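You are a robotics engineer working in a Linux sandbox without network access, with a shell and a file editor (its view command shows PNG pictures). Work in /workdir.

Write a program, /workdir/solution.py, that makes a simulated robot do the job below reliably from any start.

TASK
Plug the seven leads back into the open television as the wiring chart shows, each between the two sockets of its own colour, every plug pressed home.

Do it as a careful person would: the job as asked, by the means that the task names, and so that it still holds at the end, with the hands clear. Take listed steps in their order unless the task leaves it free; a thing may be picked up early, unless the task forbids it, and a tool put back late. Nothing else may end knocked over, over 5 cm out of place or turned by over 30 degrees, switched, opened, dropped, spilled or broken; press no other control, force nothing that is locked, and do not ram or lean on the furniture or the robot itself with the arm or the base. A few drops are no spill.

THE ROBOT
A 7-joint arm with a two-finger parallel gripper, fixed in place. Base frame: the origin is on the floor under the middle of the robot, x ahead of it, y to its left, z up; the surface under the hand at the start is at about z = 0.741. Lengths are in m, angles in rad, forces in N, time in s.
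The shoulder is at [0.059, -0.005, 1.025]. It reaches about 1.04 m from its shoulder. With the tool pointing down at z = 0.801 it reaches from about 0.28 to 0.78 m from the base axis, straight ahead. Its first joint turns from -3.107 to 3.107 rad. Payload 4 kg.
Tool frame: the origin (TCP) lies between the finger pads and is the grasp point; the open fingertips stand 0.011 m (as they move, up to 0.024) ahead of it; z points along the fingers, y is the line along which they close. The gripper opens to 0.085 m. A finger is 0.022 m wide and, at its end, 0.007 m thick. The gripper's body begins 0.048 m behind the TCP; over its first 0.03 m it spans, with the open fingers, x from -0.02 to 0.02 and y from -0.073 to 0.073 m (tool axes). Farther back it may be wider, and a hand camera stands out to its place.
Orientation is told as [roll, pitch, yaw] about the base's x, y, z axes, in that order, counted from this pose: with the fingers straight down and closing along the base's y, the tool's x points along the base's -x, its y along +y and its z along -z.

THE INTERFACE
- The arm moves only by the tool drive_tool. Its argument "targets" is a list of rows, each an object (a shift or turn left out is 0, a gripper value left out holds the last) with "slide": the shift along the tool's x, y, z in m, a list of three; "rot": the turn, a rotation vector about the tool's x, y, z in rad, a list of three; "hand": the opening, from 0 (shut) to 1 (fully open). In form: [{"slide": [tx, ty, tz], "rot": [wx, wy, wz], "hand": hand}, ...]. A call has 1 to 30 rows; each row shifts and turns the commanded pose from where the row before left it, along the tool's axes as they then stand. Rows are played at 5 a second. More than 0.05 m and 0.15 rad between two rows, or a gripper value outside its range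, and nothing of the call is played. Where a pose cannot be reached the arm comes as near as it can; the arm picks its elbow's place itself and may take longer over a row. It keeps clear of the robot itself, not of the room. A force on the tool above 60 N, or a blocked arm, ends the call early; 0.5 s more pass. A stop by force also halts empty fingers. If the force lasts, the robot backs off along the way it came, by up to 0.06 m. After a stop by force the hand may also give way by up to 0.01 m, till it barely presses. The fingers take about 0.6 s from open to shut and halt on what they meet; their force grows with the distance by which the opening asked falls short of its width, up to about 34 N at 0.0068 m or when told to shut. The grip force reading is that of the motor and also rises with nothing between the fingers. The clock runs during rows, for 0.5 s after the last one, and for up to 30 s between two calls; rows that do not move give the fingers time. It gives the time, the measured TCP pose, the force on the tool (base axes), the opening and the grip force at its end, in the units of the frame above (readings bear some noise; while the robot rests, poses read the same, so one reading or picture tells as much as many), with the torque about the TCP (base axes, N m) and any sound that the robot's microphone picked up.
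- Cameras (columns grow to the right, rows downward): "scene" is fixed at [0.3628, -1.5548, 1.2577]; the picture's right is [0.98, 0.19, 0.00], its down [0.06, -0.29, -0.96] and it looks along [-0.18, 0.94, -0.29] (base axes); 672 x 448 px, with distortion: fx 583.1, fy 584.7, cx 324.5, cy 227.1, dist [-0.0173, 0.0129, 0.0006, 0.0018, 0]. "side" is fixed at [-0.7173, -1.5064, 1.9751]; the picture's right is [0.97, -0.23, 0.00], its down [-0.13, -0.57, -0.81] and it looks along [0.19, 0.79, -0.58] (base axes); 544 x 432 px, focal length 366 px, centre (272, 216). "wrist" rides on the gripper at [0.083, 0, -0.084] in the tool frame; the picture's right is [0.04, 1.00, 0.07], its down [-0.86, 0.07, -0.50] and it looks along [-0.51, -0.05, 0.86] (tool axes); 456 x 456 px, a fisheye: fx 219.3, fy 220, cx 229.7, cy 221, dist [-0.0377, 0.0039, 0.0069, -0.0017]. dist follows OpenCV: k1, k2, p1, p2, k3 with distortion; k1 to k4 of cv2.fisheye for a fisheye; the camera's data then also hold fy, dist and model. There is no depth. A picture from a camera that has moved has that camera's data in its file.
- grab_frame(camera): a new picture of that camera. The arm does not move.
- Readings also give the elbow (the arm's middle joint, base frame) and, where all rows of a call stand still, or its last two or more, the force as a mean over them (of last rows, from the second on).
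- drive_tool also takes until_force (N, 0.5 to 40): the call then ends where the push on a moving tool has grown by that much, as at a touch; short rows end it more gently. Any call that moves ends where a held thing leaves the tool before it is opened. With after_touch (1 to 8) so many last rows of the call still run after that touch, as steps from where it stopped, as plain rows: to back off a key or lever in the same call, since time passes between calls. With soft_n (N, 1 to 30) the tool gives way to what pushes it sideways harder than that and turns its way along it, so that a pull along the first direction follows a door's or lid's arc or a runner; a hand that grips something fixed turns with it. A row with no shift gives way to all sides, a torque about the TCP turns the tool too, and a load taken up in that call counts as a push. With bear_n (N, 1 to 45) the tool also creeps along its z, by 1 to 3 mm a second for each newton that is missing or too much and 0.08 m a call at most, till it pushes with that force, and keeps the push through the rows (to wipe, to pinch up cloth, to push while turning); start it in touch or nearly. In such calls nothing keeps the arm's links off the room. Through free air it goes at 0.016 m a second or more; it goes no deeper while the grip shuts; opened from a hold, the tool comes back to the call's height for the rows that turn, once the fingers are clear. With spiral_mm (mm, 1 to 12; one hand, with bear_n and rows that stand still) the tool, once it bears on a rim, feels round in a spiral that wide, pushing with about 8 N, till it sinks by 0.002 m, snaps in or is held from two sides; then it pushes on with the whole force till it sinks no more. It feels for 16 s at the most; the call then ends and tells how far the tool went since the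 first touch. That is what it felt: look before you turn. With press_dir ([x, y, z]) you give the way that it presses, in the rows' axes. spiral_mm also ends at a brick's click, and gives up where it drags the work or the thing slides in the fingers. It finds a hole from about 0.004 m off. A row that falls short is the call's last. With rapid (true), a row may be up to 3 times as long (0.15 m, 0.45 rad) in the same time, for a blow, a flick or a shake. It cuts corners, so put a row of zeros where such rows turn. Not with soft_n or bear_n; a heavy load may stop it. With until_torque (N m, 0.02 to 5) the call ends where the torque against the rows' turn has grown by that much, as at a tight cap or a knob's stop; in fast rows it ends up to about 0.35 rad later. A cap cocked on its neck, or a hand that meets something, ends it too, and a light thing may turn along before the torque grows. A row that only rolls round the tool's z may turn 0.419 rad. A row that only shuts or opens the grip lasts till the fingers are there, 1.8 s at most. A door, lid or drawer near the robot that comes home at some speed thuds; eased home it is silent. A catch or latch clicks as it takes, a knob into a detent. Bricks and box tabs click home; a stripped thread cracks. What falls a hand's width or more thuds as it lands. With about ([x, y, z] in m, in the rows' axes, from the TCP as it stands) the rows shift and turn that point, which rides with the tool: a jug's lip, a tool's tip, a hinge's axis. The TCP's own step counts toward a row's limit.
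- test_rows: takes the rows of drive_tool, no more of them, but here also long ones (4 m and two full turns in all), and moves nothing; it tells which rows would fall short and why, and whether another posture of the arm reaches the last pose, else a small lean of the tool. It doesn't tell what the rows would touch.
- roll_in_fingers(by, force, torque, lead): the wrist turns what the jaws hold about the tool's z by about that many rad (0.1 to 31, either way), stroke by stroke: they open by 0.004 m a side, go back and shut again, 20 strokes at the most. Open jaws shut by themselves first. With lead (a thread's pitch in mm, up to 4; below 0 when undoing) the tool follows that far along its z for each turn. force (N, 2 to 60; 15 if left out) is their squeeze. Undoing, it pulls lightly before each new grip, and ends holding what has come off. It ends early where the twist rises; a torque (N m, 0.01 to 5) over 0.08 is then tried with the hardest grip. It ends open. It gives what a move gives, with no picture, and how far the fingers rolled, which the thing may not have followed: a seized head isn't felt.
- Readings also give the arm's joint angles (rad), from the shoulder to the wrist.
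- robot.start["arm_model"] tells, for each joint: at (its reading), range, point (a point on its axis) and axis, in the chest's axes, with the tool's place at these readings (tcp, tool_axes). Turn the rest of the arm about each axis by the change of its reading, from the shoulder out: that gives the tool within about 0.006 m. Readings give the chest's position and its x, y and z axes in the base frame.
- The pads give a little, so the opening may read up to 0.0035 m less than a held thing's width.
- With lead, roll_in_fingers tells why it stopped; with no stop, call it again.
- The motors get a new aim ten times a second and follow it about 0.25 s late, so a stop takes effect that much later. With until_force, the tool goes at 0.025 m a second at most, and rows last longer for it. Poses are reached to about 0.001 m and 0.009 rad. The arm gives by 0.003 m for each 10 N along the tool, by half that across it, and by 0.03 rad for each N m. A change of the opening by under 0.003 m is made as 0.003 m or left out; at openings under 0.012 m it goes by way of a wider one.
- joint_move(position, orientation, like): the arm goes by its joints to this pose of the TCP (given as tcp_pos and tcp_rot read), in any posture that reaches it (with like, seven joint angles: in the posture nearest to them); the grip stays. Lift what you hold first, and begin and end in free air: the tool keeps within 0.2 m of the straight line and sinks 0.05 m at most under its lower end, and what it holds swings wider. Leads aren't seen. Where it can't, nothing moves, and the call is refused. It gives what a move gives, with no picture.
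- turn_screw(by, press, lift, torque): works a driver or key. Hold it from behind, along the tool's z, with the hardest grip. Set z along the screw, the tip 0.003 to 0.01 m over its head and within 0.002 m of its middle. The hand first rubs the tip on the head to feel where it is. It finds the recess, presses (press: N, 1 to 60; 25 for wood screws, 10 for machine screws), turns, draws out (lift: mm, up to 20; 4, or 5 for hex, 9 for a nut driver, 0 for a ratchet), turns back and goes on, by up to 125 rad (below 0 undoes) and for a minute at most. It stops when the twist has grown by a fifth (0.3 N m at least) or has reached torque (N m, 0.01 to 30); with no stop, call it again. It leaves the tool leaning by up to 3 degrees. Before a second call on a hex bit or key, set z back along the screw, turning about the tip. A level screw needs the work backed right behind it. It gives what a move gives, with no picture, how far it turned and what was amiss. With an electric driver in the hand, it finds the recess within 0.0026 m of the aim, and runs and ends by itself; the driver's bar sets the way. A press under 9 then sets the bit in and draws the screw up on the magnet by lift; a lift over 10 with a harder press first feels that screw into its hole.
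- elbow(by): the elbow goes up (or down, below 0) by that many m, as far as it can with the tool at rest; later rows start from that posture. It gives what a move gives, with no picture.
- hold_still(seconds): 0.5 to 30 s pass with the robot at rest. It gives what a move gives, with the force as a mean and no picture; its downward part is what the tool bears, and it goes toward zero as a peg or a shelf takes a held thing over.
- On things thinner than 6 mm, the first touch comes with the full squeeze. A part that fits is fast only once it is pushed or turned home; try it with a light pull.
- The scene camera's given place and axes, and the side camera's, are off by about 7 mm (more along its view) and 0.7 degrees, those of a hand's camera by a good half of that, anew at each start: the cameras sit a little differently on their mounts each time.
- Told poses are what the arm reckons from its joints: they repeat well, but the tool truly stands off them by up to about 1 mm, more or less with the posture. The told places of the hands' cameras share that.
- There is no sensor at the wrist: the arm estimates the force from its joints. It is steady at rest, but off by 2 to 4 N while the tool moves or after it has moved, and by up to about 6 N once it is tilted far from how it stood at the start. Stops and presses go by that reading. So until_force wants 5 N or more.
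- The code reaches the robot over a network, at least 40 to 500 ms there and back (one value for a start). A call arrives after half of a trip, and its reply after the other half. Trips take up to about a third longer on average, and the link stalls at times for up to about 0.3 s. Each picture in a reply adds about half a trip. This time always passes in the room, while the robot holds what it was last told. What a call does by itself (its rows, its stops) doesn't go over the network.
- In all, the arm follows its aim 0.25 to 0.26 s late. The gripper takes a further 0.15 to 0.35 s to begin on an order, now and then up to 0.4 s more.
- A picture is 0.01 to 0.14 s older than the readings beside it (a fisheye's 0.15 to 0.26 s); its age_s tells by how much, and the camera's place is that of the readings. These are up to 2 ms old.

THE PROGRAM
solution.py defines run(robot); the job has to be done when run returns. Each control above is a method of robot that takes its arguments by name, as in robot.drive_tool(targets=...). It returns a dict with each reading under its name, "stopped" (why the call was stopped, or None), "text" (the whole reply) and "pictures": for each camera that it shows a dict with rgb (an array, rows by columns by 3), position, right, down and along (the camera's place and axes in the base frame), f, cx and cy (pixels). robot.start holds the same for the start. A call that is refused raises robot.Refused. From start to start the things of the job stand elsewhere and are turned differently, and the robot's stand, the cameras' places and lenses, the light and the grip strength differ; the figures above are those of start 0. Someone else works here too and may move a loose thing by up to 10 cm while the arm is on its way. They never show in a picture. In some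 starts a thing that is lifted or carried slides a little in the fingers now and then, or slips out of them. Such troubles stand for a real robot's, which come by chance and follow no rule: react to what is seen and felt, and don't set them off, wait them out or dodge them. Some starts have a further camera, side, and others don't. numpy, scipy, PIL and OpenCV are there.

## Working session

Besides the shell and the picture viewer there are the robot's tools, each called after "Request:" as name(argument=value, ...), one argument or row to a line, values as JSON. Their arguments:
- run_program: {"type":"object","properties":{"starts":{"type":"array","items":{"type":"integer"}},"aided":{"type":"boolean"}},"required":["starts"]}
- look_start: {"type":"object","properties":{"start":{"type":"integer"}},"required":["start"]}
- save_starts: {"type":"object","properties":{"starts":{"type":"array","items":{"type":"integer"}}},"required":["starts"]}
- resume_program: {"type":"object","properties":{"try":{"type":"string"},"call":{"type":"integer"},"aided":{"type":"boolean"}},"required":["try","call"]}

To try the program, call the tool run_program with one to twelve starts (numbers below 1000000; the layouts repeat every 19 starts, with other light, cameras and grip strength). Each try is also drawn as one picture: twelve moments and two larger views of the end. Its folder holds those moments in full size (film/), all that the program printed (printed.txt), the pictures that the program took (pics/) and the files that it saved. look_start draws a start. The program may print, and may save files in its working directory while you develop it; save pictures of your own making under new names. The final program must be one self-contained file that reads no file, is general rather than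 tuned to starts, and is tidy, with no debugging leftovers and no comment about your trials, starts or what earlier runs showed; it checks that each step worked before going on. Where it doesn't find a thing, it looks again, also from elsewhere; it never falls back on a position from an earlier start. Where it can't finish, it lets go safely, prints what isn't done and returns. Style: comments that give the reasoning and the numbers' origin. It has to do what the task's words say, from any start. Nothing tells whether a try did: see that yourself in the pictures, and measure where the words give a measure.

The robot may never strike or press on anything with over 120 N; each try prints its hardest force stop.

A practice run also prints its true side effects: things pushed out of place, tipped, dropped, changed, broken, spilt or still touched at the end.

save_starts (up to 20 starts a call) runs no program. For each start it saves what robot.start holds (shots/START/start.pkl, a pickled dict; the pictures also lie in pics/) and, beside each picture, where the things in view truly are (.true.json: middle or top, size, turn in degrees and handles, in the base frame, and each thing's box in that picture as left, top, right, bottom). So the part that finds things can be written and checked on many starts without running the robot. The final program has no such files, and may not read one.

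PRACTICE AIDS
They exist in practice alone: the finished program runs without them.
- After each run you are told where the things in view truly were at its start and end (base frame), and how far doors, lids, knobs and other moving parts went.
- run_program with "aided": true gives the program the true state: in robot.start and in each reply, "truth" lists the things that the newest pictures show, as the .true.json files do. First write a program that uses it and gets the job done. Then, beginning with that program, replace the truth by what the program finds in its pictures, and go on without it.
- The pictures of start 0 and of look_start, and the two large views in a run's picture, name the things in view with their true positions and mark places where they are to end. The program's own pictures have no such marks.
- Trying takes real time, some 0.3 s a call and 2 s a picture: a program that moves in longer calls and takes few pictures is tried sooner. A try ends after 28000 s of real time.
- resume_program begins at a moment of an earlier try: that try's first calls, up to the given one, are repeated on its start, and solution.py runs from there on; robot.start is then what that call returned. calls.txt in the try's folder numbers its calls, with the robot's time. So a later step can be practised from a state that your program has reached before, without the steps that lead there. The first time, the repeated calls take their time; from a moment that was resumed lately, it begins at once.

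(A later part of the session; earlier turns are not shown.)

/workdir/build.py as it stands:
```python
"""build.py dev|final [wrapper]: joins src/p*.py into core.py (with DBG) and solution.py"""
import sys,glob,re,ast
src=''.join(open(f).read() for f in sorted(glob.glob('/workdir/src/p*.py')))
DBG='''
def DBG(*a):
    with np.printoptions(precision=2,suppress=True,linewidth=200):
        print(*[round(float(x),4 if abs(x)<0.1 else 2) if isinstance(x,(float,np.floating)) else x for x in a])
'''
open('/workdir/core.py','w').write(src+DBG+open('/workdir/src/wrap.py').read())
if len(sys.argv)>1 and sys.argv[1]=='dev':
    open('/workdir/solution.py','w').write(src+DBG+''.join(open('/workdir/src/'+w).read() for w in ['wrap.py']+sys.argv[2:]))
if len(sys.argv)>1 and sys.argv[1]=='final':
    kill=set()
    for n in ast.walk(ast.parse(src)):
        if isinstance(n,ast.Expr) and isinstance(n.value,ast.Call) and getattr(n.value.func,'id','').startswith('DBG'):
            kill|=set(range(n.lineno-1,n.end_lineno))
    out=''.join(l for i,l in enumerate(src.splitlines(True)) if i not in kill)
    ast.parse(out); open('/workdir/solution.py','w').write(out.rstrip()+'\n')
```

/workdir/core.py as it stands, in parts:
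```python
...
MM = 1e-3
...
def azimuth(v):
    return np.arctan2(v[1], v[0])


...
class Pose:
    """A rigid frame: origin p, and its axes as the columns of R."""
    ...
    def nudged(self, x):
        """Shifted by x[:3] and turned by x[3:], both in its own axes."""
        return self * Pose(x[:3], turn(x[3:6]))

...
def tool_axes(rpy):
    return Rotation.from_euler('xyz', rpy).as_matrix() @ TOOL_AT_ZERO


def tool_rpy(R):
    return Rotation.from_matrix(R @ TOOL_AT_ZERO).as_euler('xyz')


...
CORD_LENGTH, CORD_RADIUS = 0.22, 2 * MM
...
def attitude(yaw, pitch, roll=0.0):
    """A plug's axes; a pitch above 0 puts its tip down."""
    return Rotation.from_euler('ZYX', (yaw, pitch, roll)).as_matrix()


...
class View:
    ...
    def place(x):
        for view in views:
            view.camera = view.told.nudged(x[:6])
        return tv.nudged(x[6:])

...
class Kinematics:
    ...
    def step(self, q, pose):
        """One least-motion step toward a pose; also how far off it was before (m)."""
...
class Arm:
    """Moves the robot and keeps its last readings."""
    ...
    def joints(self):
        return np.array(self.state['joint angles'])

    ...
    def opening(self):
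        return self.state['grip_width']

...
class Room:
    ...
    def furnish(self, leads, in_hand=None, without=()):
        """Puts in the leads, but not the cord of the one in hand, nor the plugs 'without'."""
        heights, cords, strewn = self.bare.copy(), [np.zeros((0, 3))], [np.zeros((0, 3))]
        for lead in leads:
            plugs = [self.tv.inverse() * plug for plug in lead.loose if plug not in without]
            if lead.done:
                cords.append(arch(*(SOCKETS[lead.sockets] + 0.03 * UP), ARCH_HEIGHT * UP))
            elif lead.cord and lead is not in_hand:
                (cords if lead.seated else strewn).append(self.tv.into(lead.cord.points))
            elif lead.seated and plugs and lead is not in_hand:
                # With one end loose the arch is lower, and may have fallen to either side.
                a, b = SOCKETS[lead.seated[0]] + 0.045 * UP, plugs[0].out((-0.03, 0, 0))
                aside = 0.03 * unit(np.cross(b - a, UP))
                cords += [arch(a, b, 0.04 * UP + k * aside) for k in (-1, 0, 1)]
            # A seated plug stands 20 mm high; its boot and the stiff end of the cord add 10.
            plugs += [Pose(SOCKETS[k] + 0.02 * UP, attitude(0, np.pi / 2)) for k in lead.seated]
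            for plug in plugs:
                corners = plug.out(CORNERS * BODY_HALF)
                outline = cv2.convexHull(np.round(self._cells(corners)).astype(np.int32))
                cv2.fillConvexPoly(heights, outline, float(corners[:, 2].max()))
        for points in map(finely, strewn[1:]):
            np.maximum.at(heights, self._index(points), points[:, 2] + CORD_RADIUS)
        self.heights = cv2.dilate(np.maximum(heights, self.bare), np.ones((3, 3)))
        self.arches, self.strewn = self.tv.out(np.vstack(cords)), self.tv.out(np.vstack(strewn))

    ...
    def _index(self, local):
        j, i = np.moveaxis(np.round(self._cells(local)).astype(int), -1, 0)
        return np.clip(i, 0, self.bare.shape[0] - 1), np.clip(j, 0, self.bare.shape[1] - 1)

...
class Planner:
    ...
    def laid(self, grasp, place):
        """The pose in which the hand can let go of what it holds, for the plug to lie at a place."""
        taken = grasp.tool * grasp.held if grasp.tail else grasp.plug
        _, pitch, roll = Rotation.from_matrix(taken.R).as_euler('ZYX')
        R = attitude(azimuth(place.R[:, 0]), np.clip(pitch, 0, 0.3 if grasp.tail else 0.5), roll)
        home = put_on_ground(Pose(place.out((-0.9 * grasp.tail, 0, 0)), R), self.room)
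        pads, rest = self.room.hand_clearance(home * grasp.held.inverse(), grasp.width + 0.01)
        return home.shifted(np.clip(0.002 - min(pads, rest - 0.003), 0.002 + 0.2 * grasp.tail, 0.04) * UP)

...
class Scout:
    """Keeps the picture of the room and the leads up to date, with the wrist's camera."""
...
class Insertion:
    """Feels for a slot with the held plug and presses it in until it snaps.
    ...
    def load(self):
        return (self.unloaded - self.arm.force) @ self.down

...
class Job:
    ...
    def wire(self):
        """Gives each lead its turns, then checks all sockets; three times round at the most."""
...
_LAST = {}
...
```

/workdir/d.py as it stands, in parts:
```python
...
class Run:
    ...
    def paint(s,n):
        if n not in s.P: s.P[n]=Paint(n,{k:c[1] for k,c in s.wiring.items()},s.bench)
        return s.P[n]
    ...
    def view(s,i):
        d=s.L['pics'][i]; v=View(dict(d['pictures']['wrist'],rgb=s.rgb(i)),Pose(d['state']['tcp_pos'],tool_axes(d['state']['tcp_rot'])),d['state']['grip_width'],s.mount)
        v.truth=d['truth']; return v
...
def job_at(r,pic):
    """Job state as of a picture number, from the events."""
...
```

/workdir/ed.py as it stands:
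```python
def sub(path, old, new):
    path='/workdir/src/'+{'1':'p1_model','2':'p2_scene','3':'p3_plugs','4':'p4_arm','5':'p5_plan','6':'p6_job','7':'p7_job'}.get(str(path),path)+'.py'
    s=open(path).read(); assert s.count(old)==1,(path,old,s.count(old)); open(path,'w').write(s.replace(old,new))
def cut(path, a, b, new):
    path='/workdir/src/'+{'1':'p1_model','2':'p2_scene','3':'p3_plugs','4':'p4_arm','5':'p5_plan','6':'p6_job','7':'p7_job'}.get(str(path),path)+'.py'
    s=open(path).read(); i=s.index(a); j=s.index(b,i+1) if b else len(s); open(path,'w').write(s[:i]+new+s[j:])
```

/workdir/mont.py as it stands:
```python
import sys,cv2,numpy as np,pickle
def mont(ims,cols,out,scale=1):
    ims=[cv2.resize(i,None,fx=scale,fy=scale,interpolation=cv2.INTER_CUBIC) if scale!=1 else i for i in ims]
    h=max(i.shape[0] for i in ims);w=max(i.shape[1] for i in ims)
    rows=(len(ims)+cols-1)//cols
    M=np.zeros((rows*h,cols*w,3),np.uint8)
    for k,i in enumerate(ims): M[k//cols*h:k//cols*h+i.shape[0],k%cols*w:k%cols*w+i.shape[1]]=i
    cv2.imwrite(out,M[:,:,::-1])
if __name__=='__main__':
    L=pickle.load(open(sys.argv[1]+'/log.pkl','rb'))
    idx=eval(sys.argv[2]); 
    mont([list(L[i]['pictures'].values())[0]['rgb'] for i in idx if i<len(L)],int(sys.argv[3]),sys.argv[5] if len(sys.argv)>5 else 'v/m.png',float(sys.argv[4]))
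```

```bash
cd /workdir && export OMP_NUM_THREADS=1 OPENBLAS_NUM_THREADS=1 && python3 - <<'E'
from ed import *
sub(5,"""            np.maximum.at(heights, self._index(points), points[:, 2] + CORD_RADIUS)
""","""            # Pads may graze a cord on the ground, as long as they do not get it between them.
            cells = self._index(points)
            np.maximum.at(heights, cells, np.maximum(points[:, 2] - 2 * MM, self.bare[cells] + 3 * MM))
""")
E
python3 build.py && cat > t28.py <<'E'
# smoke test with an ideal fake arm
from d import *
import core
S=int(sys.argv[1]); r=Run(f'012_start{S}'); job,L=job_at(r,1); arm=job.arm; sc=job.scout
class F:
    class Refused(Exception): pass
    def __init__(s): s.st=dict(arm.state); s.start=r.L['start']; s.cmd=arm.pose; s.floor=None; s.w=0.018
    def put(s,P):
        q=np.array(s.st['joint angles'])[None]
        for _ in range(3): q,_=arm.kinematics.step(q,P)
        s.cmd=P; p=P.p.copy(); f=[0,0,0]; h=''
        if s.floor is not None and p[2]<s.floor[2]:
            d=s.floor[2]-p[2]; ins=np.linalg.norm((p-s.floor)[:2])<0.001; k=min(0.3*d,0.008) if ins else 0
            if k>0.004: k=0.008; h='snap'
            p[2]=s.floor[2]-k; f=[0,0,(d-k)*2200]
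        s.st=dict(s.st,tcp_pos=p,tcp_rot=tool_rpy(P.R),stopped=None,ft_force=f,heard=h); s.st['joint angles']=q[0]
    def drive_tool(s,targets,**k):
        assert 1<=len(targets)<=30
        for t in targets:
            assert np.linalg.norm(t.get('slide',0))<=0.05 and np.linalg.norm(t.get('rot',0))<=0.15
            s.put(s.cmd.nudged([*t.get('slide',(0,0,0)),*t.get('rot',(0,0,0))]))
            if 'hand' in t: s.st['grip_width']=max(t['hand']*0.085,s.w); s.floor=None
            if k and rnd.random()<0.01: s.st['stopped']='stopped'; break
        return s.st
    def joint_move(s,position,orientation,like):
        s.st['joint angles']=like; s.put(Pose(position,tool_axes(orientation))); return s.st
rnd=np.random.default_rng(S)
arm.robot=F(); arm.state=arm.robot.st
v=r.view(3); Arm.look=lambda s:v
sp=pickle.load(open(f'v/sq{S}.pkl','rb'))
for l in sc.leads: l.loose,l.cord,l.burdens=copy.deepcopy(sp[l.name]); l.paint=r.paint(l.name)
sc.lookouts=[(r.view(i),r.tv) for i in range(1,8)]; sc.overview=v
core.tv_shift=lambda *a:None; core.track_plug=lambda v,p,tv,g:(0.1,g); core.fit_held=lambda v,p,h,d:h; core.sight_slots=lambda *a:[]
def pn(s,views,lead,around,reach,least,hint=None):
    if reach[0]>0.3: return hint if lead.seated else copy.deepcopy(sp[lead.name][0][len(lead.loose)])
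    return Pose(around,s.g.R) if rnd.random()<0.8 else None
Scout.plug_near=pn
cv=Scout.close_views
def f(s,plug,k): s.g=plug; return cv(s,plug,k)
Scout.close_views=f
ii=Insertion.__init__
def g(s,*a): ii(s,*a); arm.robot.floor=s.top.p+(0.0015 if rnd.random()<0.4 else 0.02,0,0)
Insertion.__init__=g; core._LAST['t0']=0
sc.leads=[L[n] for n in sys.argv[2:]]; job.wire()
E
(python3 t28.py 23 brown red > v/o1.txt 2>&1 &  python3 t28.py 22 red brown > v/o2.txt 2>&1; wait); grep -hvE "push|feel|level|near|held|shift|posture|found|seen|width" v/o1.txt v/o2.txt | cut -c1-150
```

```text
== brown 0 t 16.5 pic 0 call 0 real 1799041273 cpu 3
   plan 12.8 plug [ -3 264] GROUND [-60 390] w 12 slant -83 g 0.0 tail 0 lean [-0.  0.] lying [188 390] yaw 0.51 orbit None
== brown 0 t 16.5 pic 0 call 0 real 1799041275 cpu 5
   plan 0.76 plug [188 390] socket [-12 152] w 18 slant 27 g 0.87 tail 0 lean [ 0.5 -0. ] lying [-73 306] yaw 0.0051 orbit None
== brown 1 t 16.5 pic 0 call 0 real 1799041277 cpu 7
   plan 3.34 plug [-73 306] socket [-98 192] w 18 slant 36 g 1.67 tail 0 lean [0.6 0. ] lying None yaw -1.27 orbit 0.69
   plan 9.21 plug [-73 306] GROUND [-57 349] w 18 slant 36 g 1.67 tail 0 lean [ 0.2 -0.7] lying None yaw 1.79 orbit -0.84
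   carry stop None [ 0.    0.   41.48] 0.018 [-0.95  1.65 -1.63  1.99  1.13  1.07  0.75]
   snag 0.02 0 stopped [0 0 0] [-0.09  0.24  0.07]
brown lead: its plug did not snap in
== brown 1 t 16.5 pic 0 call 0 real 1799041281 cpu 11
   plan 11.53 plug [78 39] GROUND [-30 231] w 4 slant 63 g 3.86 tail 0.13 lean [ 0.  -0.2] lying None yaw -2.95 orbit -2.66
   carry stop stopped [0 0 0] 0.018 [ 0.49  0.62  1.15  1.95  2.5  -1.01  2.34]
   plan none
== brown 1 t 16.5 pic 0 call 0 real 1799041286 cpu 16
   plan 9.46 plug [78 39] GROUND [-13 251] w 4 slant -54 g 3.92 tail 0.11 lean [ 0.  -0.3] lying None yaw -4.13 orbit -2.98
== brown 1 t 16.5 pic 0 call 0 real 1799041290 cpu 21
   plan 6.33 plug [-15 360] socket [-98 192] w 18 slant -51 g 4.42 tail 0 lean [ 0.8 -0. ] lying None yaw -1.59 orbit 1.12
== red 0 t 16.5 pic 0 call 0 real 1799041291 cpu 22
   plan 3.12 plug [-110  338] socket [30 62] w 18 slant 27 g 1.95 tail 0 lean [-0.5 -0. ] lying [ 76 245] yaw 0.17 orbit None
   plan none
red lead: its plug did not snap in
== red 0 t 16.5 pic 0 call 0 real 1799041295 cpu 25
   plan 3.64 plug [-110  338] socket [30 62] w 18 slant 27 g 1.95 tail 0 lean [-0.5 -0. ] lying [ 76 245] yaw 0.17 orbit None
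   carry stop stopped [0 0 0] 0.018 [-0.8   0.64 -1.22  1.91  0.85  0.97  2.23]
   plan none
== red 0 t 16.5 pic 0 call 0 real 1799041298 cpu 28
   plan 4.92 plug [144 288] socket [ 30 -48] w 18 slant 27 g 1.95 tail 0 lean [0.5 0. ] lying [ -16 -245] yaw 0.2 orbit None
   plan none
red lead: its plug did not snap in
== red 0 t 16.5 pic 0 call 0 real 1799041303 cpu 33
   plan 4.58 plug [-110  338] socket [30 62] w 18 slant 27 g 1.95 tail 0 lean [-0.5 -0. ] lying [ 76 245] yaw 0.17 orbit None
   carry stop stopped [0 0 0] 0.018 [-0.4   0.75 -1.18  1.36  0.5   1.59  2.13]
   plan none
   snag 0.02 0 stopped [0 0 0] [-0.05  0.33  0.04]
== red 0 t 16.5 pic 0 call 0 real 1799041308 cpu 38
   plan 6.02 plug [-110  338] socket [30 62] w 18 slant 27 g 1.95 tail 0 lean [-0.5 -0. ] lying [ 76 245] yaw 0.17 orbit None
== red 1 t 16.5 pic 0 call 0 real 1799041313 cpu 44
red lead: there is no way to take its plug
== red 1 t 16.5 pic 0 call 0 real 1799041316 cpu 47
red lead: there is no way to take its plug
== red 1 t 16.5 pic 0 call 0 real 1799041320 cpu 50
red lead: there is no way to take its plug
== red 1 t 16.5 pic 0 call 0 real 1799041324 cpu 54
   plan 14.66 plug [35 76] GROUND [-33 -85] w 12 slant -161 g 0.0 tail 0 lean [-0.4 -0.9] lying None yaw -1.81 orbit -3.18
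   carry stop stopped [0 0 0] 0.018 [-0.75  0.71 -0.8   1.59  0.53  1.13  2.67]
   plan none
== red 1 t 16.5 pic 0 call 0 real 1799041327 cpu 58
   plan 11.96 plug [35 76] GROUND [-33 -85] w 12 slant -161 g 0.0 tail 0 lean [-0.4 -0.9] lying None yaw -1.81 orbit -3.18
   carry stop stopped [0 0 0] 0.018 [-0.66  1.2  -0.66  0.63  0.21  1.83  2.33]
   plan none
slots {}
== red 1 t 16.5 pic 0 call 0 real 1799041331 cpu 61
   plan 10.6 plug [35 76] GROUND [ 27 280] w 12 slant -161 g 0.0 tail 0 lean [-0.   0.9] lying None yaw 1.75 orbit 0.38
   carry stop stopped [0 0 0] 0.018 [ 0.83  1.22  1.05  1.19 -0.14  1.56 -1.96]
   plan none
== red 1 t 16.5 pic 0 call 0 real 1799041334 cpu 64
   plan 9.57 plug [35 76] GROUND [ 27 280] w 12 slant -161 g 0.0 tail 0 lean [-0.   0.9] lying None yaw 1.75 orbit 0.38
== red 1 t 16.5 pic 0 call 0 real 1799041337 cpu 68
   plan 9.42 plug [ 27 280] socket [ 30 -48] w 18 slant 42 g 1.99 tail 0 lean [-0.7  0. ] lying None yaw -4.73 orbit -3.16
   carry stop stopped [0 0 0] 0.018 [-0.53  0.71 -0.23  1.77 -0.61  0.9   2.2 ]
   plan none
== red 1 t 16.5 pic 0 call 0 real 1799041338 cpu 69
red lead: there is no way to take its plug
== red 1 t 16.5 pic 0 call 0 real 1799041342 cpu 72
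   plan 14.94 plug [35 76] GROUND [ 27 280] w 12 slant -161 g 0.0 tail 0 lean [-0.   0.9] lying None yaw 1.75 orbit 0.38
== red 1 t 16.5 pic 0 call 0 real 1799041345 cpu 75
red lead: there is no way to take its plug
== red 1 t 16.5 pic 0 call 0 real 1799041348 cpu 78
   plan 21.15 plug [35 76] GROUND [ 27 280] w 12 slant -161 g 0.0 tail 0 lean [-0.   0.9] lying None yaw 1.75 orbit 0.38
   carry stop stopped [0 0 0] 0.018 [ 0.39  0.99  1.16  1.34 -0.74  1.58 -2.53]
   plan none
== red 1 t 16.5 pic 0 call 0 real 1799041351 cpu 82
   plan 14.68 plug [35 76] GROUND [ 27 280] w 12 slant -161 g 0.0 tail 0 lean [-0.   0.9] lying None yaw 1.75 orbit 0.38
== red 1 t 16.5 pic 0 call 0 real 1799041355 cpu 85
   plan 10.52 plug [ 27 280] socket [ 30 -48] w 18 slant 42 g 1.99 tail 0 lean [-0.7  0. ] lying None yaw -4.73 orbit -3.16
   carry stop stopped [0 0 0] 0.018 [-0.53  0.73 -0.24  1.76 -0.59  0.92  2.23]
   plan none
== red 1 t 16.5 pic 0 call 0 real 1799041356 cpu 86
red lead: there is no way to take its plug
slots {}
== red 1 t 16.5 pic 0 call 0 real 1799041360 cpu 90
   plan 15.84 plug [35 76] GROUND [ 27 280] w 12 slant -161 g 0.0 tail 0 lean [-0.   0.9] lying None yaw 1.75 orbit 0.38
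== red 1 t 16.5 pic 0 call 0 real 1799041363 cpu 94
   plan 6.46 plug [ 27 280] socket [ 30 -48] w 18 slant 42 g 1.99 tail 0 lean [-0.7  0. ] lying None yaw -4.73 orbit -3.16
   snag 0.02 0 stopped [0 0 0] [-0.02 -0.05  0.15]
slots {}
== red 0 t 14.7 pic 0 call 0 real 1799041273 cpu 3
   plan 6.01 plug [173 258] socket [ 30 -48] w 18 slant 27 g 3.72 tail 0 lean [0.5 0. ] lying [ -16 -245] yaw 0.42 orbit None
   plan none
red lead: its plug did not snap in
== red 0 t 14.7 pic 0 call 0 real 1799041276 cpu 6
   plan 6.37 plug [173 258] socket [ 30 -48] w 18 slant 27 g 3.72 tail 0 lean [0.5 0. ] lying [ -16 -245] yaw 0.42 orbit None
== red 1 t 14.7 pic 0 call 0 real 1799041281 cpu 11
   plan 4.62 plug [ -16 -245] socket [30 62] w 18 slant 33 g 1.82 tail 0 lean [ 0.5 -0. ] lying None yaw 1.45 orbit 3.39
   carry stop stopped [0 0 0] 0.018 [ 0.62  0.87  1.27  1.7  -0.86  1.04 -0.04]
   plan none
== red 1 t 14.7 pic 0 call 0 real 1799041283 cpu 13
   plan 1.0 plug [30 19] socket [30 62] w 12 slant 18 g 0.37 tail 0 lean [-0.  -0.3] lying None yaw 0.4 orbit -0.1
   plan 2.08 plug [30 19] socket [30 62] w 18 slant 18 g 0.37 tail 0 lean [ 0.3 -0. ] lying None yaw 1.97 orbit -0.1
   carry stop stopped [0 0 0] 0.018 [-0.46  0.97 -1.14  1.51  0.6   1.37 -0.99]
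   plan none
== red 1 t 14.7 pic 0 call 0 real 1799041285 cpu 15
   plan 3.35 plug [12 96] socket [30 62] w 18 slant 36 g 1.46 tail 0 lean [ 0.6 -0. ] lying None yaw -2.05 orbit -0.0536
   snag 0.02 0 stopped [0 0 0] [0.09 0.06 0.12]
== brown 0 t 14.7 pic 0 call 0 real 1799041288 cpu 18
   plan 1.51 plug [225 315] socket [-12 152] w 18 slant 27 g 1.95 tail 0 lean [0.5 0. ] lying [-89 299] yaw -0.2 orbit None
== brown 1 t 14.7 pic 0 call 0 real 1799041290 cpu 21
   plan 4.35 plug [-89 299] socket [-98 192] w 18 slant 36 g 1.67 tail 0 lean [ 0.6 -0. ] lying None yaw -1.37 orbit 0.59
slots {}
```

```bash
cd /workdir && python3 - <<'E'
from ed import *
sub(5,"""        R = attitude(azimuth(place.R[:, 0]), np.clip(pitch, 0, 0.3 if grasp.tail else 0.5), roll)
""","""        flatter = np.clip(pitch, 0, 0.3 if grasp.tail else 0.5)
        R = attitude(azimuth(place.R[:, 0]), np.clip(flatter, pitch - 0.6, pitch + 0.6), roll)
""")
E
python3 build.py && python3 build.py dev && rm -rf src_v4 && cp -r src src_v4
```

```text
(no output)
```

Request:
run_program(
  starts=[12,13,14,15,16,17,18,21,22,23,25,26],
  aided=true,
)

```text
start 12: the program ran to its end; ended at 1889 s after 1030 calls; force stops 0; side effects: none; picture: runs/017_start12/film.png
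truly, at the start (base frame, m): brown lead middle [0.359, 0.277, 0.751]; brown plug middle [0.236, 0.249, 0.754], turned -77.0 degrees; brown plug middle [0.481, 0.306, 0.754], turned -77.0 degrees; pink lead middle [0.408, 0.38, 0.751]; pink plug middle [0.291, 0.338, 0.754], turned -70.0 degrees; pink plug middle [0.524, 0.423, 0.754], turned -70.0 degrees; red lead middle [0.405, 0.304, 0.751]; red plug middle [0.275, 0.275, 0.754], turned -77.0 degrees; red plug middle [0.535, 0.336, 0.754], turned -77.0 degrees; blue lead middle [0.615, -0.348, 0.751]; blue plug middle [0.485, -0.332, 0.754], turned -96.0 degrees; blue plug middle [0.746, -0.36, 0.754], turned -96.0 degrees; green lead middle [0.46, 0.456, 0.751]; green plug middle [0.328, 0.438, 0.754], turned -82.0 degrees; green plug middle [0.593, 0.476, 0.754], turned -82.0 degrees; yellow lead middle [0.622, -0.202, 0.751]
truly, at the end (base frame, m): brown lead middle [0.313, 0.139, 0.843]; brown plug middle [0.374, 0.159, 0.794], turned 112.0 degrees; brown plug middle [0.279, 0.167, 0.794], turned -70.0 degrees; pink lead middle [0.457, 0.169, 0.84]; pink plug middle [0.513, 0.138, 0.794], turned 107.0 degrees; pink plug middle [0.432, 0.18, 0.795], turned -70.0 degrees; red lead middle [0.441, 0.044, 0.848]; red plug middle [0.482, -0.015, 0.795], turned 108.0 degrees; red plug middle [0.444, 0.088, 0.795], turned -69.0 degrees; blue lead middle [0.536, -0.023, 0.847]; blue plug middle [0.546, 0.049, 0.794], turned 112.0 degrees; blue plug middle [0.526, -0.054, 0.794], turned -68.0 degrees; green lead middle [0.387, 0.03, 0.834]; green plug middle [0.333, 0.019, 0.795], turned 107.0 degrees; green plug middle [0.43, -0.033, 0.795], turned -70.0 degrees; yellow lead middle [0.383, -0.053, 0.814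]
                                                                                                                                                                                                                                                                                                                                                                                                                                                                                                                                                                                                                                                                                                                                                                                                                                                                                                                                                                                                                                                                                                                                                                                                                                                                                                                                                                                                                                                                                                                                                                                                                                                                                                                                                                                                                                                                                                                                                                                                                                                                                                                                                                                                                                                                                                                                                                                                                                                                                              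                                                                                                    .

start 13: the program ran to its end; ended at 2208 s after 1051 calls; force stops 0; side effects: none; picture: runs/017_start13/film.png
truly, at the start (base frame, m): brown lead middle [0.582, 0.124, 0.743]; brown plug middle [0.456, 0.133, 0.746], turned -94.0 degrees; brown plug middle [0.708, 0.117, 0.746], turned -94.0 degrees; pink lead middle [0.728, 0.217, 0.743]; pink plug middle [0.604, 0.218, 0.746], turned -90.0 degrees; pink plug middle [0.852, 0.218, 0.746], turned -90.0 degrees; red lead middle [0.678, 0.163, 0.743]; red plug middle [0.545, 0.151, 0.746], turned -82.0 degrees; red plug middle [0.811, 0.177, 0.746], turned -84.0 degrees; blue lead middle [0.616, -0.467, 0.743]; blue plug middle [0.49, -0.432, 0.746], turned -108.0 degrees; blue plug middle [0.745, -0.479, 0.746], turned -88.0 degrees; green lead middle [0.734, 0.145, 0.743]; green plug middle [0.6, 0.144, 0.746], turned -88.0 degrees; green plug middle [0.868, 0.146, 0.746], turned -90.0 degrees; yellow lead middle [0.55, -0.453, 0.745]
truly, at the end (base frame, m): brown lead middle [0.578, 0.052, 0.84]; brown plug middle [0.516, 0.068, 0.786], turned -96.0 degrees; brown plug middle [0.596, 0.017, 0.787], turned 84.0 degrees; pink lead middle [0.686, -0.042, 0.847]; pink plug middle [0.711, -0.065, 0.787], turned 82.0 degrees; pink plug middle [0.657, 0.01, 0.786], turned 81.0 degrees; red lead middle [0.631, -0.139, 0.799]; red plug middle [0.613, -0.187, 0.787], turned -99.0 degrees; red plug middle [0.627, -0.077, 0.787], turned 81.0 degrees; blue lead middle [0.673, -0.226, 0.825]; blue plug middle [0.699, -0.159, 0.786], turned -99.0 degrees; blue plug middle [0.634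, -0.241, 0.787], turned 82.0 degrees; green lead middle [0.509, -0.14, 0.819]; green plug middle [0.496, -0.088, 0.787], turned 86.0 degrees; green plug middle [0.558, -0.18, 0.787], turned 85.0 degrees; yellow lead middle [0.51, -0.193, 0.849]
                                                                                                                                                                                                                                                                                                                                                                                                                                                                                                                                                                                                                                                                                                                                                                                                                                                                                                                                                                                                                                                                                                                                                                                                                                                                                                                                                                                                                                                                                                                                                                                                                                                                                                                                                                                                                                                                                                                                                                                                                                                                                                                                                                                                                                          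                                                                                                                                                                                                                                                                                                                                                        .

start 14: the program ran to its end; ended at 1659 s after 905 calls; force stops 0; side effects: none; picture: runs/017_start14/film.png
truly, at the start (base frame, m): brown lead middle [0.558, 0.3, 0.738]; brown plug middle [0.433, 0.287, 0.742], turned -83.0 degrees; brown plug middle [0.683, 0.314, 0.74], turned -84.0 degrees; pink lead middle [0.576, 0.387, 0.737]; pink plug middle [0.452, 0.381, 0.74], turned -87.0 degrees; pink plug middle [0.7, 0.396, 0.74], turned -87.0 degrees; red lead middle [0.488, 0.307, 0.737]; red plug middle [0.359, 0.276, 0.74], turned -76.0 degrees; red plug middle [0.618, 0.341, 0.74], turned -76.0 degrees; blue lead middle [0.601, -0.384, 0.737]; blue plug middle [0.48, -0.436, 0.74], turned -66.0 degrees; blue plug middle [0.72, -0.329, 0.74], turned -66.0 degrees; green lead middle [0.527, 0.446, 0.737]; green plug middle [0.393, 0.453, 0.74], turned -93.0 degrees; green plug middle [0.66, 0.441, 0.74], turned -93.0 degrees; yellow lead middle [0.557, -0.243, 0.737]
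truly, at the end (base frame, m): brown lead middle [0.502, 0.202, 0.834]; brown plug middle [0.439, 0.211, 0.78], turned -90.0 degrees; brown plug middle [0.525, 0.171, 0.781], turned 91.0 degrees; pink lead middle [0.612, 0.144, 0.842]; pink plug middle [0.649, 0.104, 0.78], turned -90.0 degrees; pink plug middle [0.587, 0.171, 0.78], turned -91.0 degrees; red lead middle [0.551, 0.013, 0.834]; red plug middle [0.567, 0.081, 0.78], turned -92.0 degrees; red plug middle [0.567, -0.029, 0.78], turned -92.0 degrees; blue lead middle [0.634, -0.037, 0.845]; blue plug middle [0.649, 0.009, 0.78], turned -92.0 degrees; blue plug middle [0.595, -0.081, 0.78], turned 92.0 degrees; green lead middle [0.46, 0.017, 0.842]; green plug middle [0.439, 0.054, 0.781], turned 93.0 degrees; green plug middle [0.512, -0.029, 0.781], turned -90.0 degrees; yellow lead middle [0.477, -0.031, 0.83]
                                                                                                                                                                                                                                                                                                                                                                                                                                                                                                                                                                                                                                                                                                                                                                                                                                                                                                                                                                                                                                                                                                                                                                                                                                                                                                                                                                                                                                                                                                                                                                    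                                                                                                                                                                                                                                                                                                                                                                                                                                                                                                                                                                                                                                                                                                                                                                                                                                                                                                                                                                                                                              .

start 15: the program ran to its end; ended at 1890 s after 972 calls; force stops 0; side effects: none; picture: runs/017_start15/film.png
truly, at the start (base frame, m): brown lead middle [0.488, 0.18, 0.753]; brown plug middle [0.362, 0.181, 0.755], turned -91.0 degrees; brown plug middle [0.614, 0.184, 0.758], turned -89.0 degrees; pink lead middle [0.558, 0.268, 0.752]; pink plug middle [0.434, 0.266, 0.755], turned -88.0 degrees; pink plug middle [0.683, 0.272, 0.755], turned -88.0 degrees; red lead middle [0.552, 0.184, 0.752]; red plug middle [0.419, 0.198, 0.755], turned -96.0 degrees; red plug middle [0.685, 0.171, 0.755], turned -96.0 degrees; blue lead middle [0.605, -0.472, 0.752]; blue plug middle [0.474, -0.481, 0.755], turned -85.0 degrees; blue plug middle [0.735, -0.46, 0.755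], turned -85.0 degrees; green lead middle [0.641, 0.303, 0.752]; green plug middle [0.518, 0.357, 0.755], turned -114.0 degrees; green plug middle [0.763, 0.25, 0.755], turned -115.0 degrees; yellow lead middle [0.549, -0.351, 0.752]
truly, at the end (base frame, m): brown lead middle [0.482, 0.058, 0.821]; brown plug middle [0.436, 0.097, 0.795], turned -97.0 degrees; brown plug middle [0.515, 0.045, 0.795], turned 83.0 degrees; pink lead middle [0.607, -0.012, 0.857]; pink plug middle [0.628, -0.04, 0.795], turned 81.0 degrees; pink plug middle [0.576, 0.036, 0.795], turned 80.0 degrees; red lead middle [0.546, -0.081, 0.834]; red plug middle [0.527, -0.159, 0.795], turned 80.0 degrees; red plug middle [0.544, -0.05, 0.795], turned -100.0 degrees; blue lead middle [0.568, -0.184, 0.857]; blue plug middle [0.614, -0.134, 0.795], turned 83.0 degrees; blue plug middle [0.547, -0.214, 0.795], turned -97.0 degrees; green lead middle [0.423, -0.1, 0.853]; green plug middle [0.413, -0.058, 0.795], turned 84.0 degrees; green plug middle [0.473, -0.151, 0.795], turned -99.0 degrees; yellow lead middle [0.44, -0.146, 0.841]
                                                                                                                                                                                                                                                                                                                                                                                                                                                                                                                                                                                                                                                                                                                                                                                                                                                                                                                                                                                                                                                                                                                                                                                                                                                                                                                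                                                                                                                                                                                                                                                                                                                                                                                                                                                                                                                                                                                                                                                                                                                                                                                                                                                                                                                                                                                                                                                                                                                                                                                                                                                                                  .

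start 16: the program ran to its end; ended at 2176 s after 1108 calls; force stops 0; side effects: none; picture: runs/017_start16/film.png
truly, at the start (base frame, m): brown lead middle [0.432, 0.095, 0.749]; brown plug middle [0.31, 0.126, 0.752], turned -104.0 degrees; brown plug middle [0.554, 0.067, 0.752], turned -104.0 degrees; pink lead middle [0.41, 0.167, 0.749]; pink plug middle [0.286, 0.172, 0.752], turned -92.0 degrees; pink plug middle [0.534, 0.162, 0.752], turned -94.0 degrees; red lead middle [0.512, 0.162, 0.751]; red plug middle [0.393, 0.217, 0.752], turned -124.0 degrees; red plug middle [0.641, 0.133, 0.752], turned -98.0 degrees; blue lead middle [0.371, -0.55, 0.75]; blue plug middle [0.25, -0.5, 0.754], turned -112.0 degrees; blue plug middle [0.493, -0.599, 0.752], turned -113.0 degrees; green lead middle [0.494, 0.24, 0.749]; green plug middle [0.36, 0.244, 0.752], turned -91.0 degrees; green plug middle [0.628, 0.239, 0.752], turned -91.0 degrees; yellow lead middle [0.316, -0.433, 0.749]
truly, at the end (base frame, m): brown lead middle [0.298, -0.003, 0.838]; brown plug middle [0.362, -0.011, 0.792], turned 87.0 degrees; brown plug middle [0.28, 0.036, 0.792], turned -95.0 degrees; pink lead middle [0.427, -0.063, 0.834]; pink plug middle [0.48, -0.087, 0.792], turned 87.0 degrees; pink plug middle [0.424, -0.016, 0.792], turned -95.0 degrees; red lead middle [0.375, -0.176, 0.841]; red plug middle [0.388, -0.213, 0.792], turned 85.0 degrees; red plug middle [0.397, -0.104, 0.792], turned -93.0 degrees; blue lead middle [0.431, -0.228, 0.854]; blue plug middle [0.473, -0.182, 0.792], turned -95.0 degrees; blue plug middle [0.412, -0.267, 0.792], turned -94.0 degrees; green lead middle [0.308, -0.135, 0.832]; green plug middle [0.267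, -0.121, 0.792], turned 82.0 degrees; green plug middle [0.333, -0.209, 0.792], turned -97.0 degrees; yellow lead middle [0.3, -0.205, 0.837]
                                                                                                                                                                                                                                                                                                                                                                                                                                                                                                                                                                                                                                                                                                                                                                                                                                                                                                                                                                                                                                                                                                                                                                                                                                                                                                                                                                                                                                                                                                                                                                                                                                                                                                                                                                                                                                                                                                                                                                                                                                                                                                                                                                                                                                                                                                                                                 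                                                                                                                                                                                                                                                 .

start 17: the program ran to its end; ended at 1938 s after 1014 calls; force stops 0; side effects: none; picture: runs/017_start17/film.png
truly, at the start (base frame, m): brown lead middle [0.58, 0.085, 0.742]; brown plug middle [0.464, 0.134, 0.745], turned -114.0 degrees; brown plug middle [0.696, 0.038, 0.745], turned -115.0 degrees; pink lead middle [0.6, 0.18, 0.744]; pink plug middle [0.477, 0.171, 0.745], turned -92.0 degrees; pink plug middle [0.716, 0.219, 0.745], turned -64.0 degrees; red lead middle [0.649, 0.175, 0.742]; red plug middle [0.521, 0.214, 0.745], turned -106.0 degrees; red plug middle [0.777, 0.139, 0.745], turned -105.0 degrees; blue lead middle [0.413, -0.548, 0.742]; blue plug middle [0.288, -0.51, 0.745], turned -106.0 degrees; blue plug middle [0.539, -0.584, 0.745], turned -106.0 degrees; green lead middle [0.535, 0.28, 0.742]; green plug middle [0.401, 0.278, 0.745], turned -88.0 degrees; green plug middle [0.668, 0.286, 0.745], turned -88.0 degrees; yellow lead middle [0.507, -0.411, 0.742]
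truly, at the end (base frame, m): brown lead middle [0.48, 0.048, 0.812]; brown plug middle [0.419, 0.077, 0.786], turned 75.0 degrees; brown plug middle [0.49, 0.015, 0.785], turned 74.0 degrees; pink lead middle [0.562, -0.024, 0.841]; pink plug middle [0.589, -0.085, 0.786], turned -104.0 degrees; pink plug middle [0.549, -0.003, 0.786], turned -107.0 degrees; red lead middle [0.464, -0.133, 0.827]; red plug middle [0.473, -0.189, 0.785], turned 72.0 degrees; red plug middle [0.504, -0.083, 0.785], turned 71.0 degrees; blue lead middle [0.508, -0.213, 0.851]; blue plug middle [0.562, -0.177, 0.786], turned -107.0 degrees; blue plug middle [0.485, -0.246, 0.787], turned -107.0 degrees; green lead middle [0.384, -0.114, 0.846]; green plug middle [0.374, -0.073, 0.785], turned 76.0 degrees; green plug middle [0.42, -0.173, 0.785], turned -106.0 degrees; yellow lead middle [0.387, -0.165, 0.833]
                                                                                                                                                                                                                                                                                                                                                                                                                                                                                                                                                                                                                                                                                                                                                                                                                                                                                                                                                                                                                                                                                                                                                                                                                                                                                                                                                                                                                                                                                                                                                   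                                                                                                                                                                                                                                                                                                                                                                                                                                                                                                                                                                                                                                                                                                                                                                                                                                                                                                                                                                                                                                               .

start 18: the program ran to its end; ended at 1978 s after 1120 calls; force stops 0; side effects: none; picture: runs/017_start18/film.png
truly, at the start (base frame, m): brown lead middle [0.541, 0.15, 0.736]; brown plug middle [0.416, 0.146, 0.739], turned -85.0 degrees; brown plug middle [0.667, 0.147, 0.739], turned -95.0 degrees; pink lead middle [0.453, 0.161, 0.737]; pink plug middle [0.329, 0.161, 0.739], turned -88.0 degrees; pink plug middle [0.577, 0.162, 0.741], turned -89.0 degrees; red lead middle [0.597, 0.178, 0.736]; red plug middle [0.464, 0.171, 0.739], turned -86.0 degrees; red plug middle [0.731, 0.182, 0.739], turned -89.0 degrees; blue lead middle [0.493, -0.497, 0.736]; blue plug middle [0.624, -0.498, 0.742], turned -92.0 degrees; green lead middle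 [0.622, 0.283, 0.736]; green plug middle [0.489, 0.291, 0.739], turned -93.0 degrees; green plug middle [0.756, 0.278, 0.739], turned -93.0 degrees; yellow lead middle [0.562, -0.366, 0.736]; yellow plug middle [0.44, -0.396, 0.739], turned -75.0 degrees
truly, at the end (base frame, m): brown lead middle [0.411, 0.033, 0.827]; brown plug middle [0.392, 0.07, 0.779], turned 88.0 degrees; brown plug middle [0.476, 0.026, 0.779], turned -91.0 degrees; pink lead middle [0.583, -0.016, 0.839]; pink plug middle [0.538, 0.023, 0.779], turned -93.0 degrees; pink plug middle [0.597, -0.048, 0.779], turned 87.0 degrees; red lead middle [0.492, -0.136, 0.832]; red plug middle [0.513, -0.067, 0.779], turned 89.0 degrees; red plug middle [0.508, -0.175, 0.78], turned -93.0 degrees; blue lead middle [0.57, -0.187, 0.846]; blue plug middle [0.592, -0.143, 0.78], turned -91.0 degrees; blue plug middle [0.533, -0.229, 0.78], turned -93.0 degrees; green lead middle [0.401, -0.135, 0.842]; green plug middle [0.384, -0.087, 0.78], turned 90.0 degrees; green plug middle [0.453, -0.174, 0.779], turned -94.0 degrees; yellow lead middle [0.407, -0.191, 0.842]
                                                                                                                                                                                                                                                                                                                                                                                                                                                                                                                                                                                                                                                                                                                                                                                                                                                                                                                                                                                                                                                                                                                                                                                                                                                                                           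                                                                                                                                                                                                                                                                                                                                                                                                                                                                                                                                                                                                                                                                                                                                                                                                                                                                                                                                                                                                                                                                                                                                                                                                                                                                                                       .

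start 21: the program ran to its end; ended at 2054 s after 1039 calls; force stops 0; side effects: none; picture: runs/017_start21/film.png
truly, at the start (base frame, m): brown lead middle [0.42, 0.221, 0.734]; brown plug middle [0.297, 0.193, 0.737], turned -77.0 degrees; brown plug middle [0.542, 0.251, 0.737], turned -77.0 degrees; pink lead middle [0.387, 0.296, 0.734]; pink plug middle [0.264, 0.28, 0.737], turned -82.0 degrees; pink plug middle [0.51, 0.314, 0.737], turned -82.0 degrees; red lead middle [0.49, 0.29, 0.734]; red plug middle [0.362, 0.254, 0.737], turned -74.0 degrees; red plug middle [0.618, 0.328, 0.737], turned -74.0 degrees; blue lead middle [0.639, -0.435, 0.734]; blue plug middle [0.525, -0.501, 0.737], turned -59.0 degrees; blue plug middle [0.751, -0.368, 0.737], turned -59.0 degrees; green lead middle [0.534, 0.352, 0.734]; green plug middle [0.401, 0.364, 0.737], turned -95.0 degrees; green plug middle [0.668, 0.342, 0.737], turned -95.0 degrees; yellow lead middle [0.626, -0.28, 0.734]
truly, at the end (base frame, m): brown lead middle [0.374, 0.099, 0.827]; brown plug middle [0.439, 0.11, 0.777], turned 107.0 degrees; brown plug middle [0.345, 0.125, 0.778], turned -74.0 degrees; pink lead middle [0.544, 0.094, 0.839]; pink plug middle [0.498, 0.128, 0.777], turned -76.0 degrees; pink plug middle [0.577, 0.08, 0.778], turned -74.0 degrees; red lead middle [0.497, -0.007, 0.828]; red plug middle [0.534, -0.07, 0.777], turned 104.0 degrees; red plug middle [0.504, 0.035, 0.777], turned -73.0 degrees; blue lead middle [0.573, -0.064, 0.84]; blue plug middle [0.603, -0.011, 0.778], turned 107.0 degrees; blue plug middle [0.576, -0.112, 0.777], turned -73.0 degrees; green lead middle [0.424, -0.066, 0.84]; green plug middle [0.388, -0.025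, 0.778], turned 109.0 degrees; green plug middle [0.482, -0.086, 0.778], turned -73.0 degrees; yellow lead middle [0.445, -0.117, 0.841]
                                                                                                                                                                                                                                                                                                                                                                                                                                                                                                                                                                                                                                                                                                                                                                                                                                                                                                                                                                                                                                                                                                                                                                                                                                                                                                                                                                                                                                                                                                                                                                                                                                                                                                                                                                                                                                                                                                                                                                                                                                                                                                                                                                                                                                                                                                                                                      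                                                                                                                                                                                                                                            .

start 22: the program ran to its end; ended at 2066 s after 980 calls; force stops 0; side effects: none; picture: runs/017_start22/film.png
truly, at the start (base frame, m): brown lead middle [0.477, 0.346, 0.751]; brown plug middle [0.364, 0.29, 0.754], turned -63.0 degrees; brown plug middle [0.589, 0.403, 0.754], turned -63.0 degrees; pink lead middle [0.377, 0.382, 0.751]; pink plug middle [0.258, 0.345, 0.754], turned -72.0 degrees; pink plug middle [0.495, 0.42, 0.754], turned -72.0 degrees; red lead middle [0.422, 0.315, 0.751]; red plug middle [0.29, 0.3, 0.754], turned -83.0 degrees; red plug middle [0.555, 0.332, 0.754], turned -83.0 degrees; blue lead middle [0.661, -0.258, 0.751]; blue plug middle [0.53, -0.245, 0.754], turned -95.0 degrees; blue plug middle [0.791, -0.268, 0.754], turned -95.0 degrees; green lead middle [0.343, 0.471, 0.751]; green plug middle [0.216, 0.429, 0.754], turned -71.0 degrees; green plug middle [0.469, 0.516, 0.754], turned -71.0 degrees; yellow lead middle [0.522, -0.218, 0.751]
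truly, at the end (base frame, m): brown lead middle [0.339, 0.166, 0.842]; brown plug middle [0.308, 0.195, 0.794], turned 106.0 degrees; brown plug middle [0.402, 0.18, 0.794], turned -73.0 degrees; pink lead middle [0.506, 0.172, 0.813]; pink plug middle [0.462, 0.197, 0.794], turned -76.0 degrees; pink plug middle [0.54, 0.149, 0.794], turned 106.0 degrees; red lead middle [0.471, 0.029, 0.845]; red plug middle [0.467, 0.104, 0.794], turned 107.0 degrees; red plug middle [0.497, -0.001, 0.794], turned -74.0 degrees; blue lead middle [0.553, -0.018, 0.839]; blue plug middle [0.566, 0.057, 0.794], turned 107.0 degrees; blue plug middle [0.538, -0.044, 0.794], turned -72.0 degrees; green lead middle [0.392, 0.044, 0.837]; green plug middle [0.352, 0.043, 0.794], turned 103.0 degrees; green plug middle [0.444, -0.016, 0.795], turned -74.0 degrees; yellow lead middle [0.423, -0.019, 0.835]
                                                                                                                                                                                                                                                                                                                                                                                                                                                                                                                                                                                                                                                                                                                                                                                                                                                                                                                                                                                                                                                                                                                                                                                                                                                                                                                                                                                                                                                                                                                                                          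                                                                                                                                                                                                                                                                                                                                                                                                                                                                                                                                                                                                                                                                                                                                                                                                                                                                                                                                                                                                                                        .

start 23: the program ran to its end; ended at 2409 s after 1191 calls; force stops 0; side effects: none; picture: runs/017_start23/film.png
truly, at the start (base frame, m): brown lead middle [0.581, -0.021, 0.754]; brown plug middle [0.486, 0.059, 0.756], turned -127.0 degrees; brown plug middle [0.68, -0.099, 0.755], turned -129.0 degrees; pink lead middle [0.578, 0.134, 0.752]; pink plug middle [0.455, 0.148, 0.755], turned -96.0 degrees; pink plug middle [0.702, 0.123, 0.755], turned -96.0 degrees; red lead middle [0.514, 0.101, 0.752]; red plug middle [0.388, 0.143, 0.755], turned -108.0 degrees; red plug middle [0.642, 0.061, 0.755], turned -108.0 degrees; blue lead middle [0.39, -0.598, 0.752]; blue plug middle [0.26, -0.612, 0.755], turned -84.0 degrees; blue plug middle [0.52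, -0.583, 0.755], turned -84.0 degrees; green lead middle [0.555, 0.193, 0.752]; green plug middle [0.422, 0.213, 0.755], turned -98.0 degrees; green plug middle [0.687, 0.176, 0.755], turned -98.0 degrees; yellow lead middle [0.53, -0.499, 0.752]
truly, at the end (base frame, m): brown lead middle [0.476, -0.051, 0.824]; brown plug middle [0.429, -0.008, 0.795], turned 79.0 degrees; brown plug middle [0.504, -0.066, 0.795], turned -102.0 degrees; pink lead middle [0.611, -0.119, 0.824]; pink plug middle [0.565, -0.079, 0.795], turned 80.0 degrees; pink plug middle [0.611, -0.159, 0.795], turned 78.0 degrees; red lead middle [0.508, -0.231, 0.852]; red plug middle [0.502, -0.27, 0.795], turned 78.0 degrees; red plug middle [0.526, -0.163, 0.795], turned 76.0 degrees; blue lead middle [0.542, -0.292, 0.856]; blue plug middle [0.59, -0.251, 0.795], turned -103.0 degrees; blue plug middle [0.518, -0.327, 0.795], turned -101.0 degrees; green lead middle [0.401, -0.204, 0.85]; green plug middle [0.395, -0.161, 0.795], turned 80.0 degrees; green plug middle [0.448, -0.258, 0.795], turned -102.0 degrees; yellow lead middle [0.398, -0.296, 0.846]
                                                                                                                                                                                                                                                                                                                                                                                                                                                                                                                                                                                                                                                                                                                                                                                                                                                                                                                                                                                                                                                                                                                                                                                                                                                                                          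                                                                                                                                                                                                                                                                                                                                                                                                                                                                                                                                                                                                                                                                                                                                                                                                                                                                                                                                                                                                                                                                                                                                                                                                                                                                                                        .

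start 25: the program ran to its end; ended at 1842 s after 1089 calls; force stops 0; side effects: none; picture: runs/017_start25/film.png
truly, at the start (base frame, m): brown lead middle [0.458, 0.172, 0.751]; brown plug middle [0.334, 0.194, 0.753], turned -100.0 degrees; brown plug middle [0.582, 0.152, 0.753], turned -100.0 degrees; pink lead middle [0.544, 0.243, 0.751]; pink plug middle [0.429, 0.29, 0.753], turned -112.0 degrees; pink plug middle [0.659, 0.197, 0.754], turned -112.0 degrees; red lead middle [0.574, 0.212, 0.75]; red plug middle [0.443, 0.189, 0.753], turned -79.0 degrees; red plug middle [0.705, 0.238, 0.753], turned -79.0 degrees; blue lead middle [0.365, -0.505, 0.75]; blue plug middle [0.241, -0.463, 0.753], turned -108.0 degrees; blue plug middle [0.49, -0.545, 0.753], turned -108.0 degrees; green lead middle [0.474, 0.297, 0.75]; green plug middle [0.342, 0.319, 0.753], turned -99.0 degrees; green plug middle [0.607, 0.277, 0.753], turned -99.0 degrees; yellow lead middle [0.433, -0.36, 0.751]
truly, at the end (base frame, m): brown lead middle [0.375, 0.071, 0.844]; brown plug middle [0.361, 0.109, 0.794], turned 79.0 degrees; brown plug middle [0.437, 0.052, 0.794], turned -100.0 degrees; pink lead middle [0.513, 0.02, 0.841]; pink plug middle [0.546, -0.038, 0.794], turned 77.0 degrees; pink plug middle [0.498, 0.04, 0.794], turned -102.0 degrees; red lead middle [0.441, -0.073, 0.841]; red plug middle [0.46, -0.045, 0.794], turned 78.0 degrees; red plug middle [0.439, -0.151, 0.794], turned -102.0 degrees; blue lead middle [0.516, -0.175, 0.823]; blue plug middle [0.456, -0.209, 0.794], turned 77.0 degrees; blue plug middle [0.527, -0.131, 0.794], turned 78.0 degrees; green lead middle [0.382, -0.064, 0.832]; green plug middle [0.33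, -0.046, 0.794], turned 76.0 degrees; green plug middle [0.385, -0.141, 0.794], turned -101.0 degrees; yellow lead middle [0.351, -0.142, 0.814]
                                                                                                                                                                                                                                                                                                                                                                                                                                                                                                                                                                                                                                                                                                                                                                                                                                                                                                                                                                                                                                                                                                                                                                                                                                                                                                                                                                                                                                                                                                                                                                                                                                                                                                                                                                                                                                                                                                                                                                                                                                                                                                                                                                                                                                                                                                                                              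                                                                                                                                                                                                                                                    .

start 26: the program ran to its end; ended at 2289 s after 1280 calls; force stops 0; side effects: none; picture: runs/017_start26/film.png
truly, at the start (base frame, m): brown lead middle [0.454, 0.188, 0.733]; brown plug middle [0.329, 0.205, 0.736], turned -97.0 degrees; brown plug middle [0.579, 0.174, 0.736], turned -97.0 degrees; pink lead middle [0.52, 0.292, 0.733]; pink plug middle [0.409, 0.347, 0.736], turned -115.0 degrees; pink plug middle [0.633, 0.24, 0.736], turned -115.0 degrees; red lead middle [0.452, 0.246, 0.733]; red plug middle [0.321, 0.274, 0.736], turned -102.0 degrees; red plug middle [0.583, 0.22, 0.736], turned -102.0 degrees; blue lead middle [0.282, -0.469, 0.733]; blue plug middle [0.151, -0.483, 0.736], turned -83.0 degrees; blue plug middle [0.412, -0.452, 0.736], turned -83.0 degrees; green lead middle [0.477, 0.352, 0.733]; green plug middle [0.35, 0.394, 0.736], turned -108.0 degrees; green plug middle [0.605, 0.313, 0.736], turned -108.0 degrees; yellow lead middle [0.445, -0.339, 0.733]
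truly, at the end (base frame, m): brown lead middle [0.345, 0.103, 0.827]; brown plug middle [0.335, 0.142, 0.776], turned 73.0 degrees; brown plug middle [0.405, 0.078, 0.776], turned -106.0 degrees; pink lead middle [0.477, 0.011, 0.834]; pink plug middle [0.505, -0.022, 0.776], turned 72.0 degrees; pink plug middle [0.465, 0.06, 0.776], turned -107.0 degrees; red lead middle [0.393, -0.072, 0.842]; red plug middle [0.387, -0.125, 0.776], turned 71.0 degrees; red plug middle [0.419, -0.02, 0.776], turned -105.0 degrees; blue lead middle [0.44, -0.141, 0.842]; blue plug middle [0.399, -0.183, 0.777], turned -105.0 degrees; blue plug middle [0.477, -0.113, 0.776], turned 72.0 degrees; green lead middle [0.326, -0.074, 0.805]; green plug middle [0.335, -0.109, 0.776], turned 76.0 degrees; green plug middle [0.289, -0.008, 0.776], turned -104.0 degrees; yellow lead middle [0.288, -0.138, 0.83]
                                                                                                                                                                                                                                                                                                                                                                                                                                                                                                                                                                                                                                                                                                                                                                                                                                                                                                                                                                                                                                                                                                                                                                                                                                                                                                                                                                                                                                                                                                                                                      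                                                                                                                                                                                                                                                                                                                                                                                                                                                                                                                                                                                                                                                                                                                                                                                                                                                                                                                                                                                                                                            .
```

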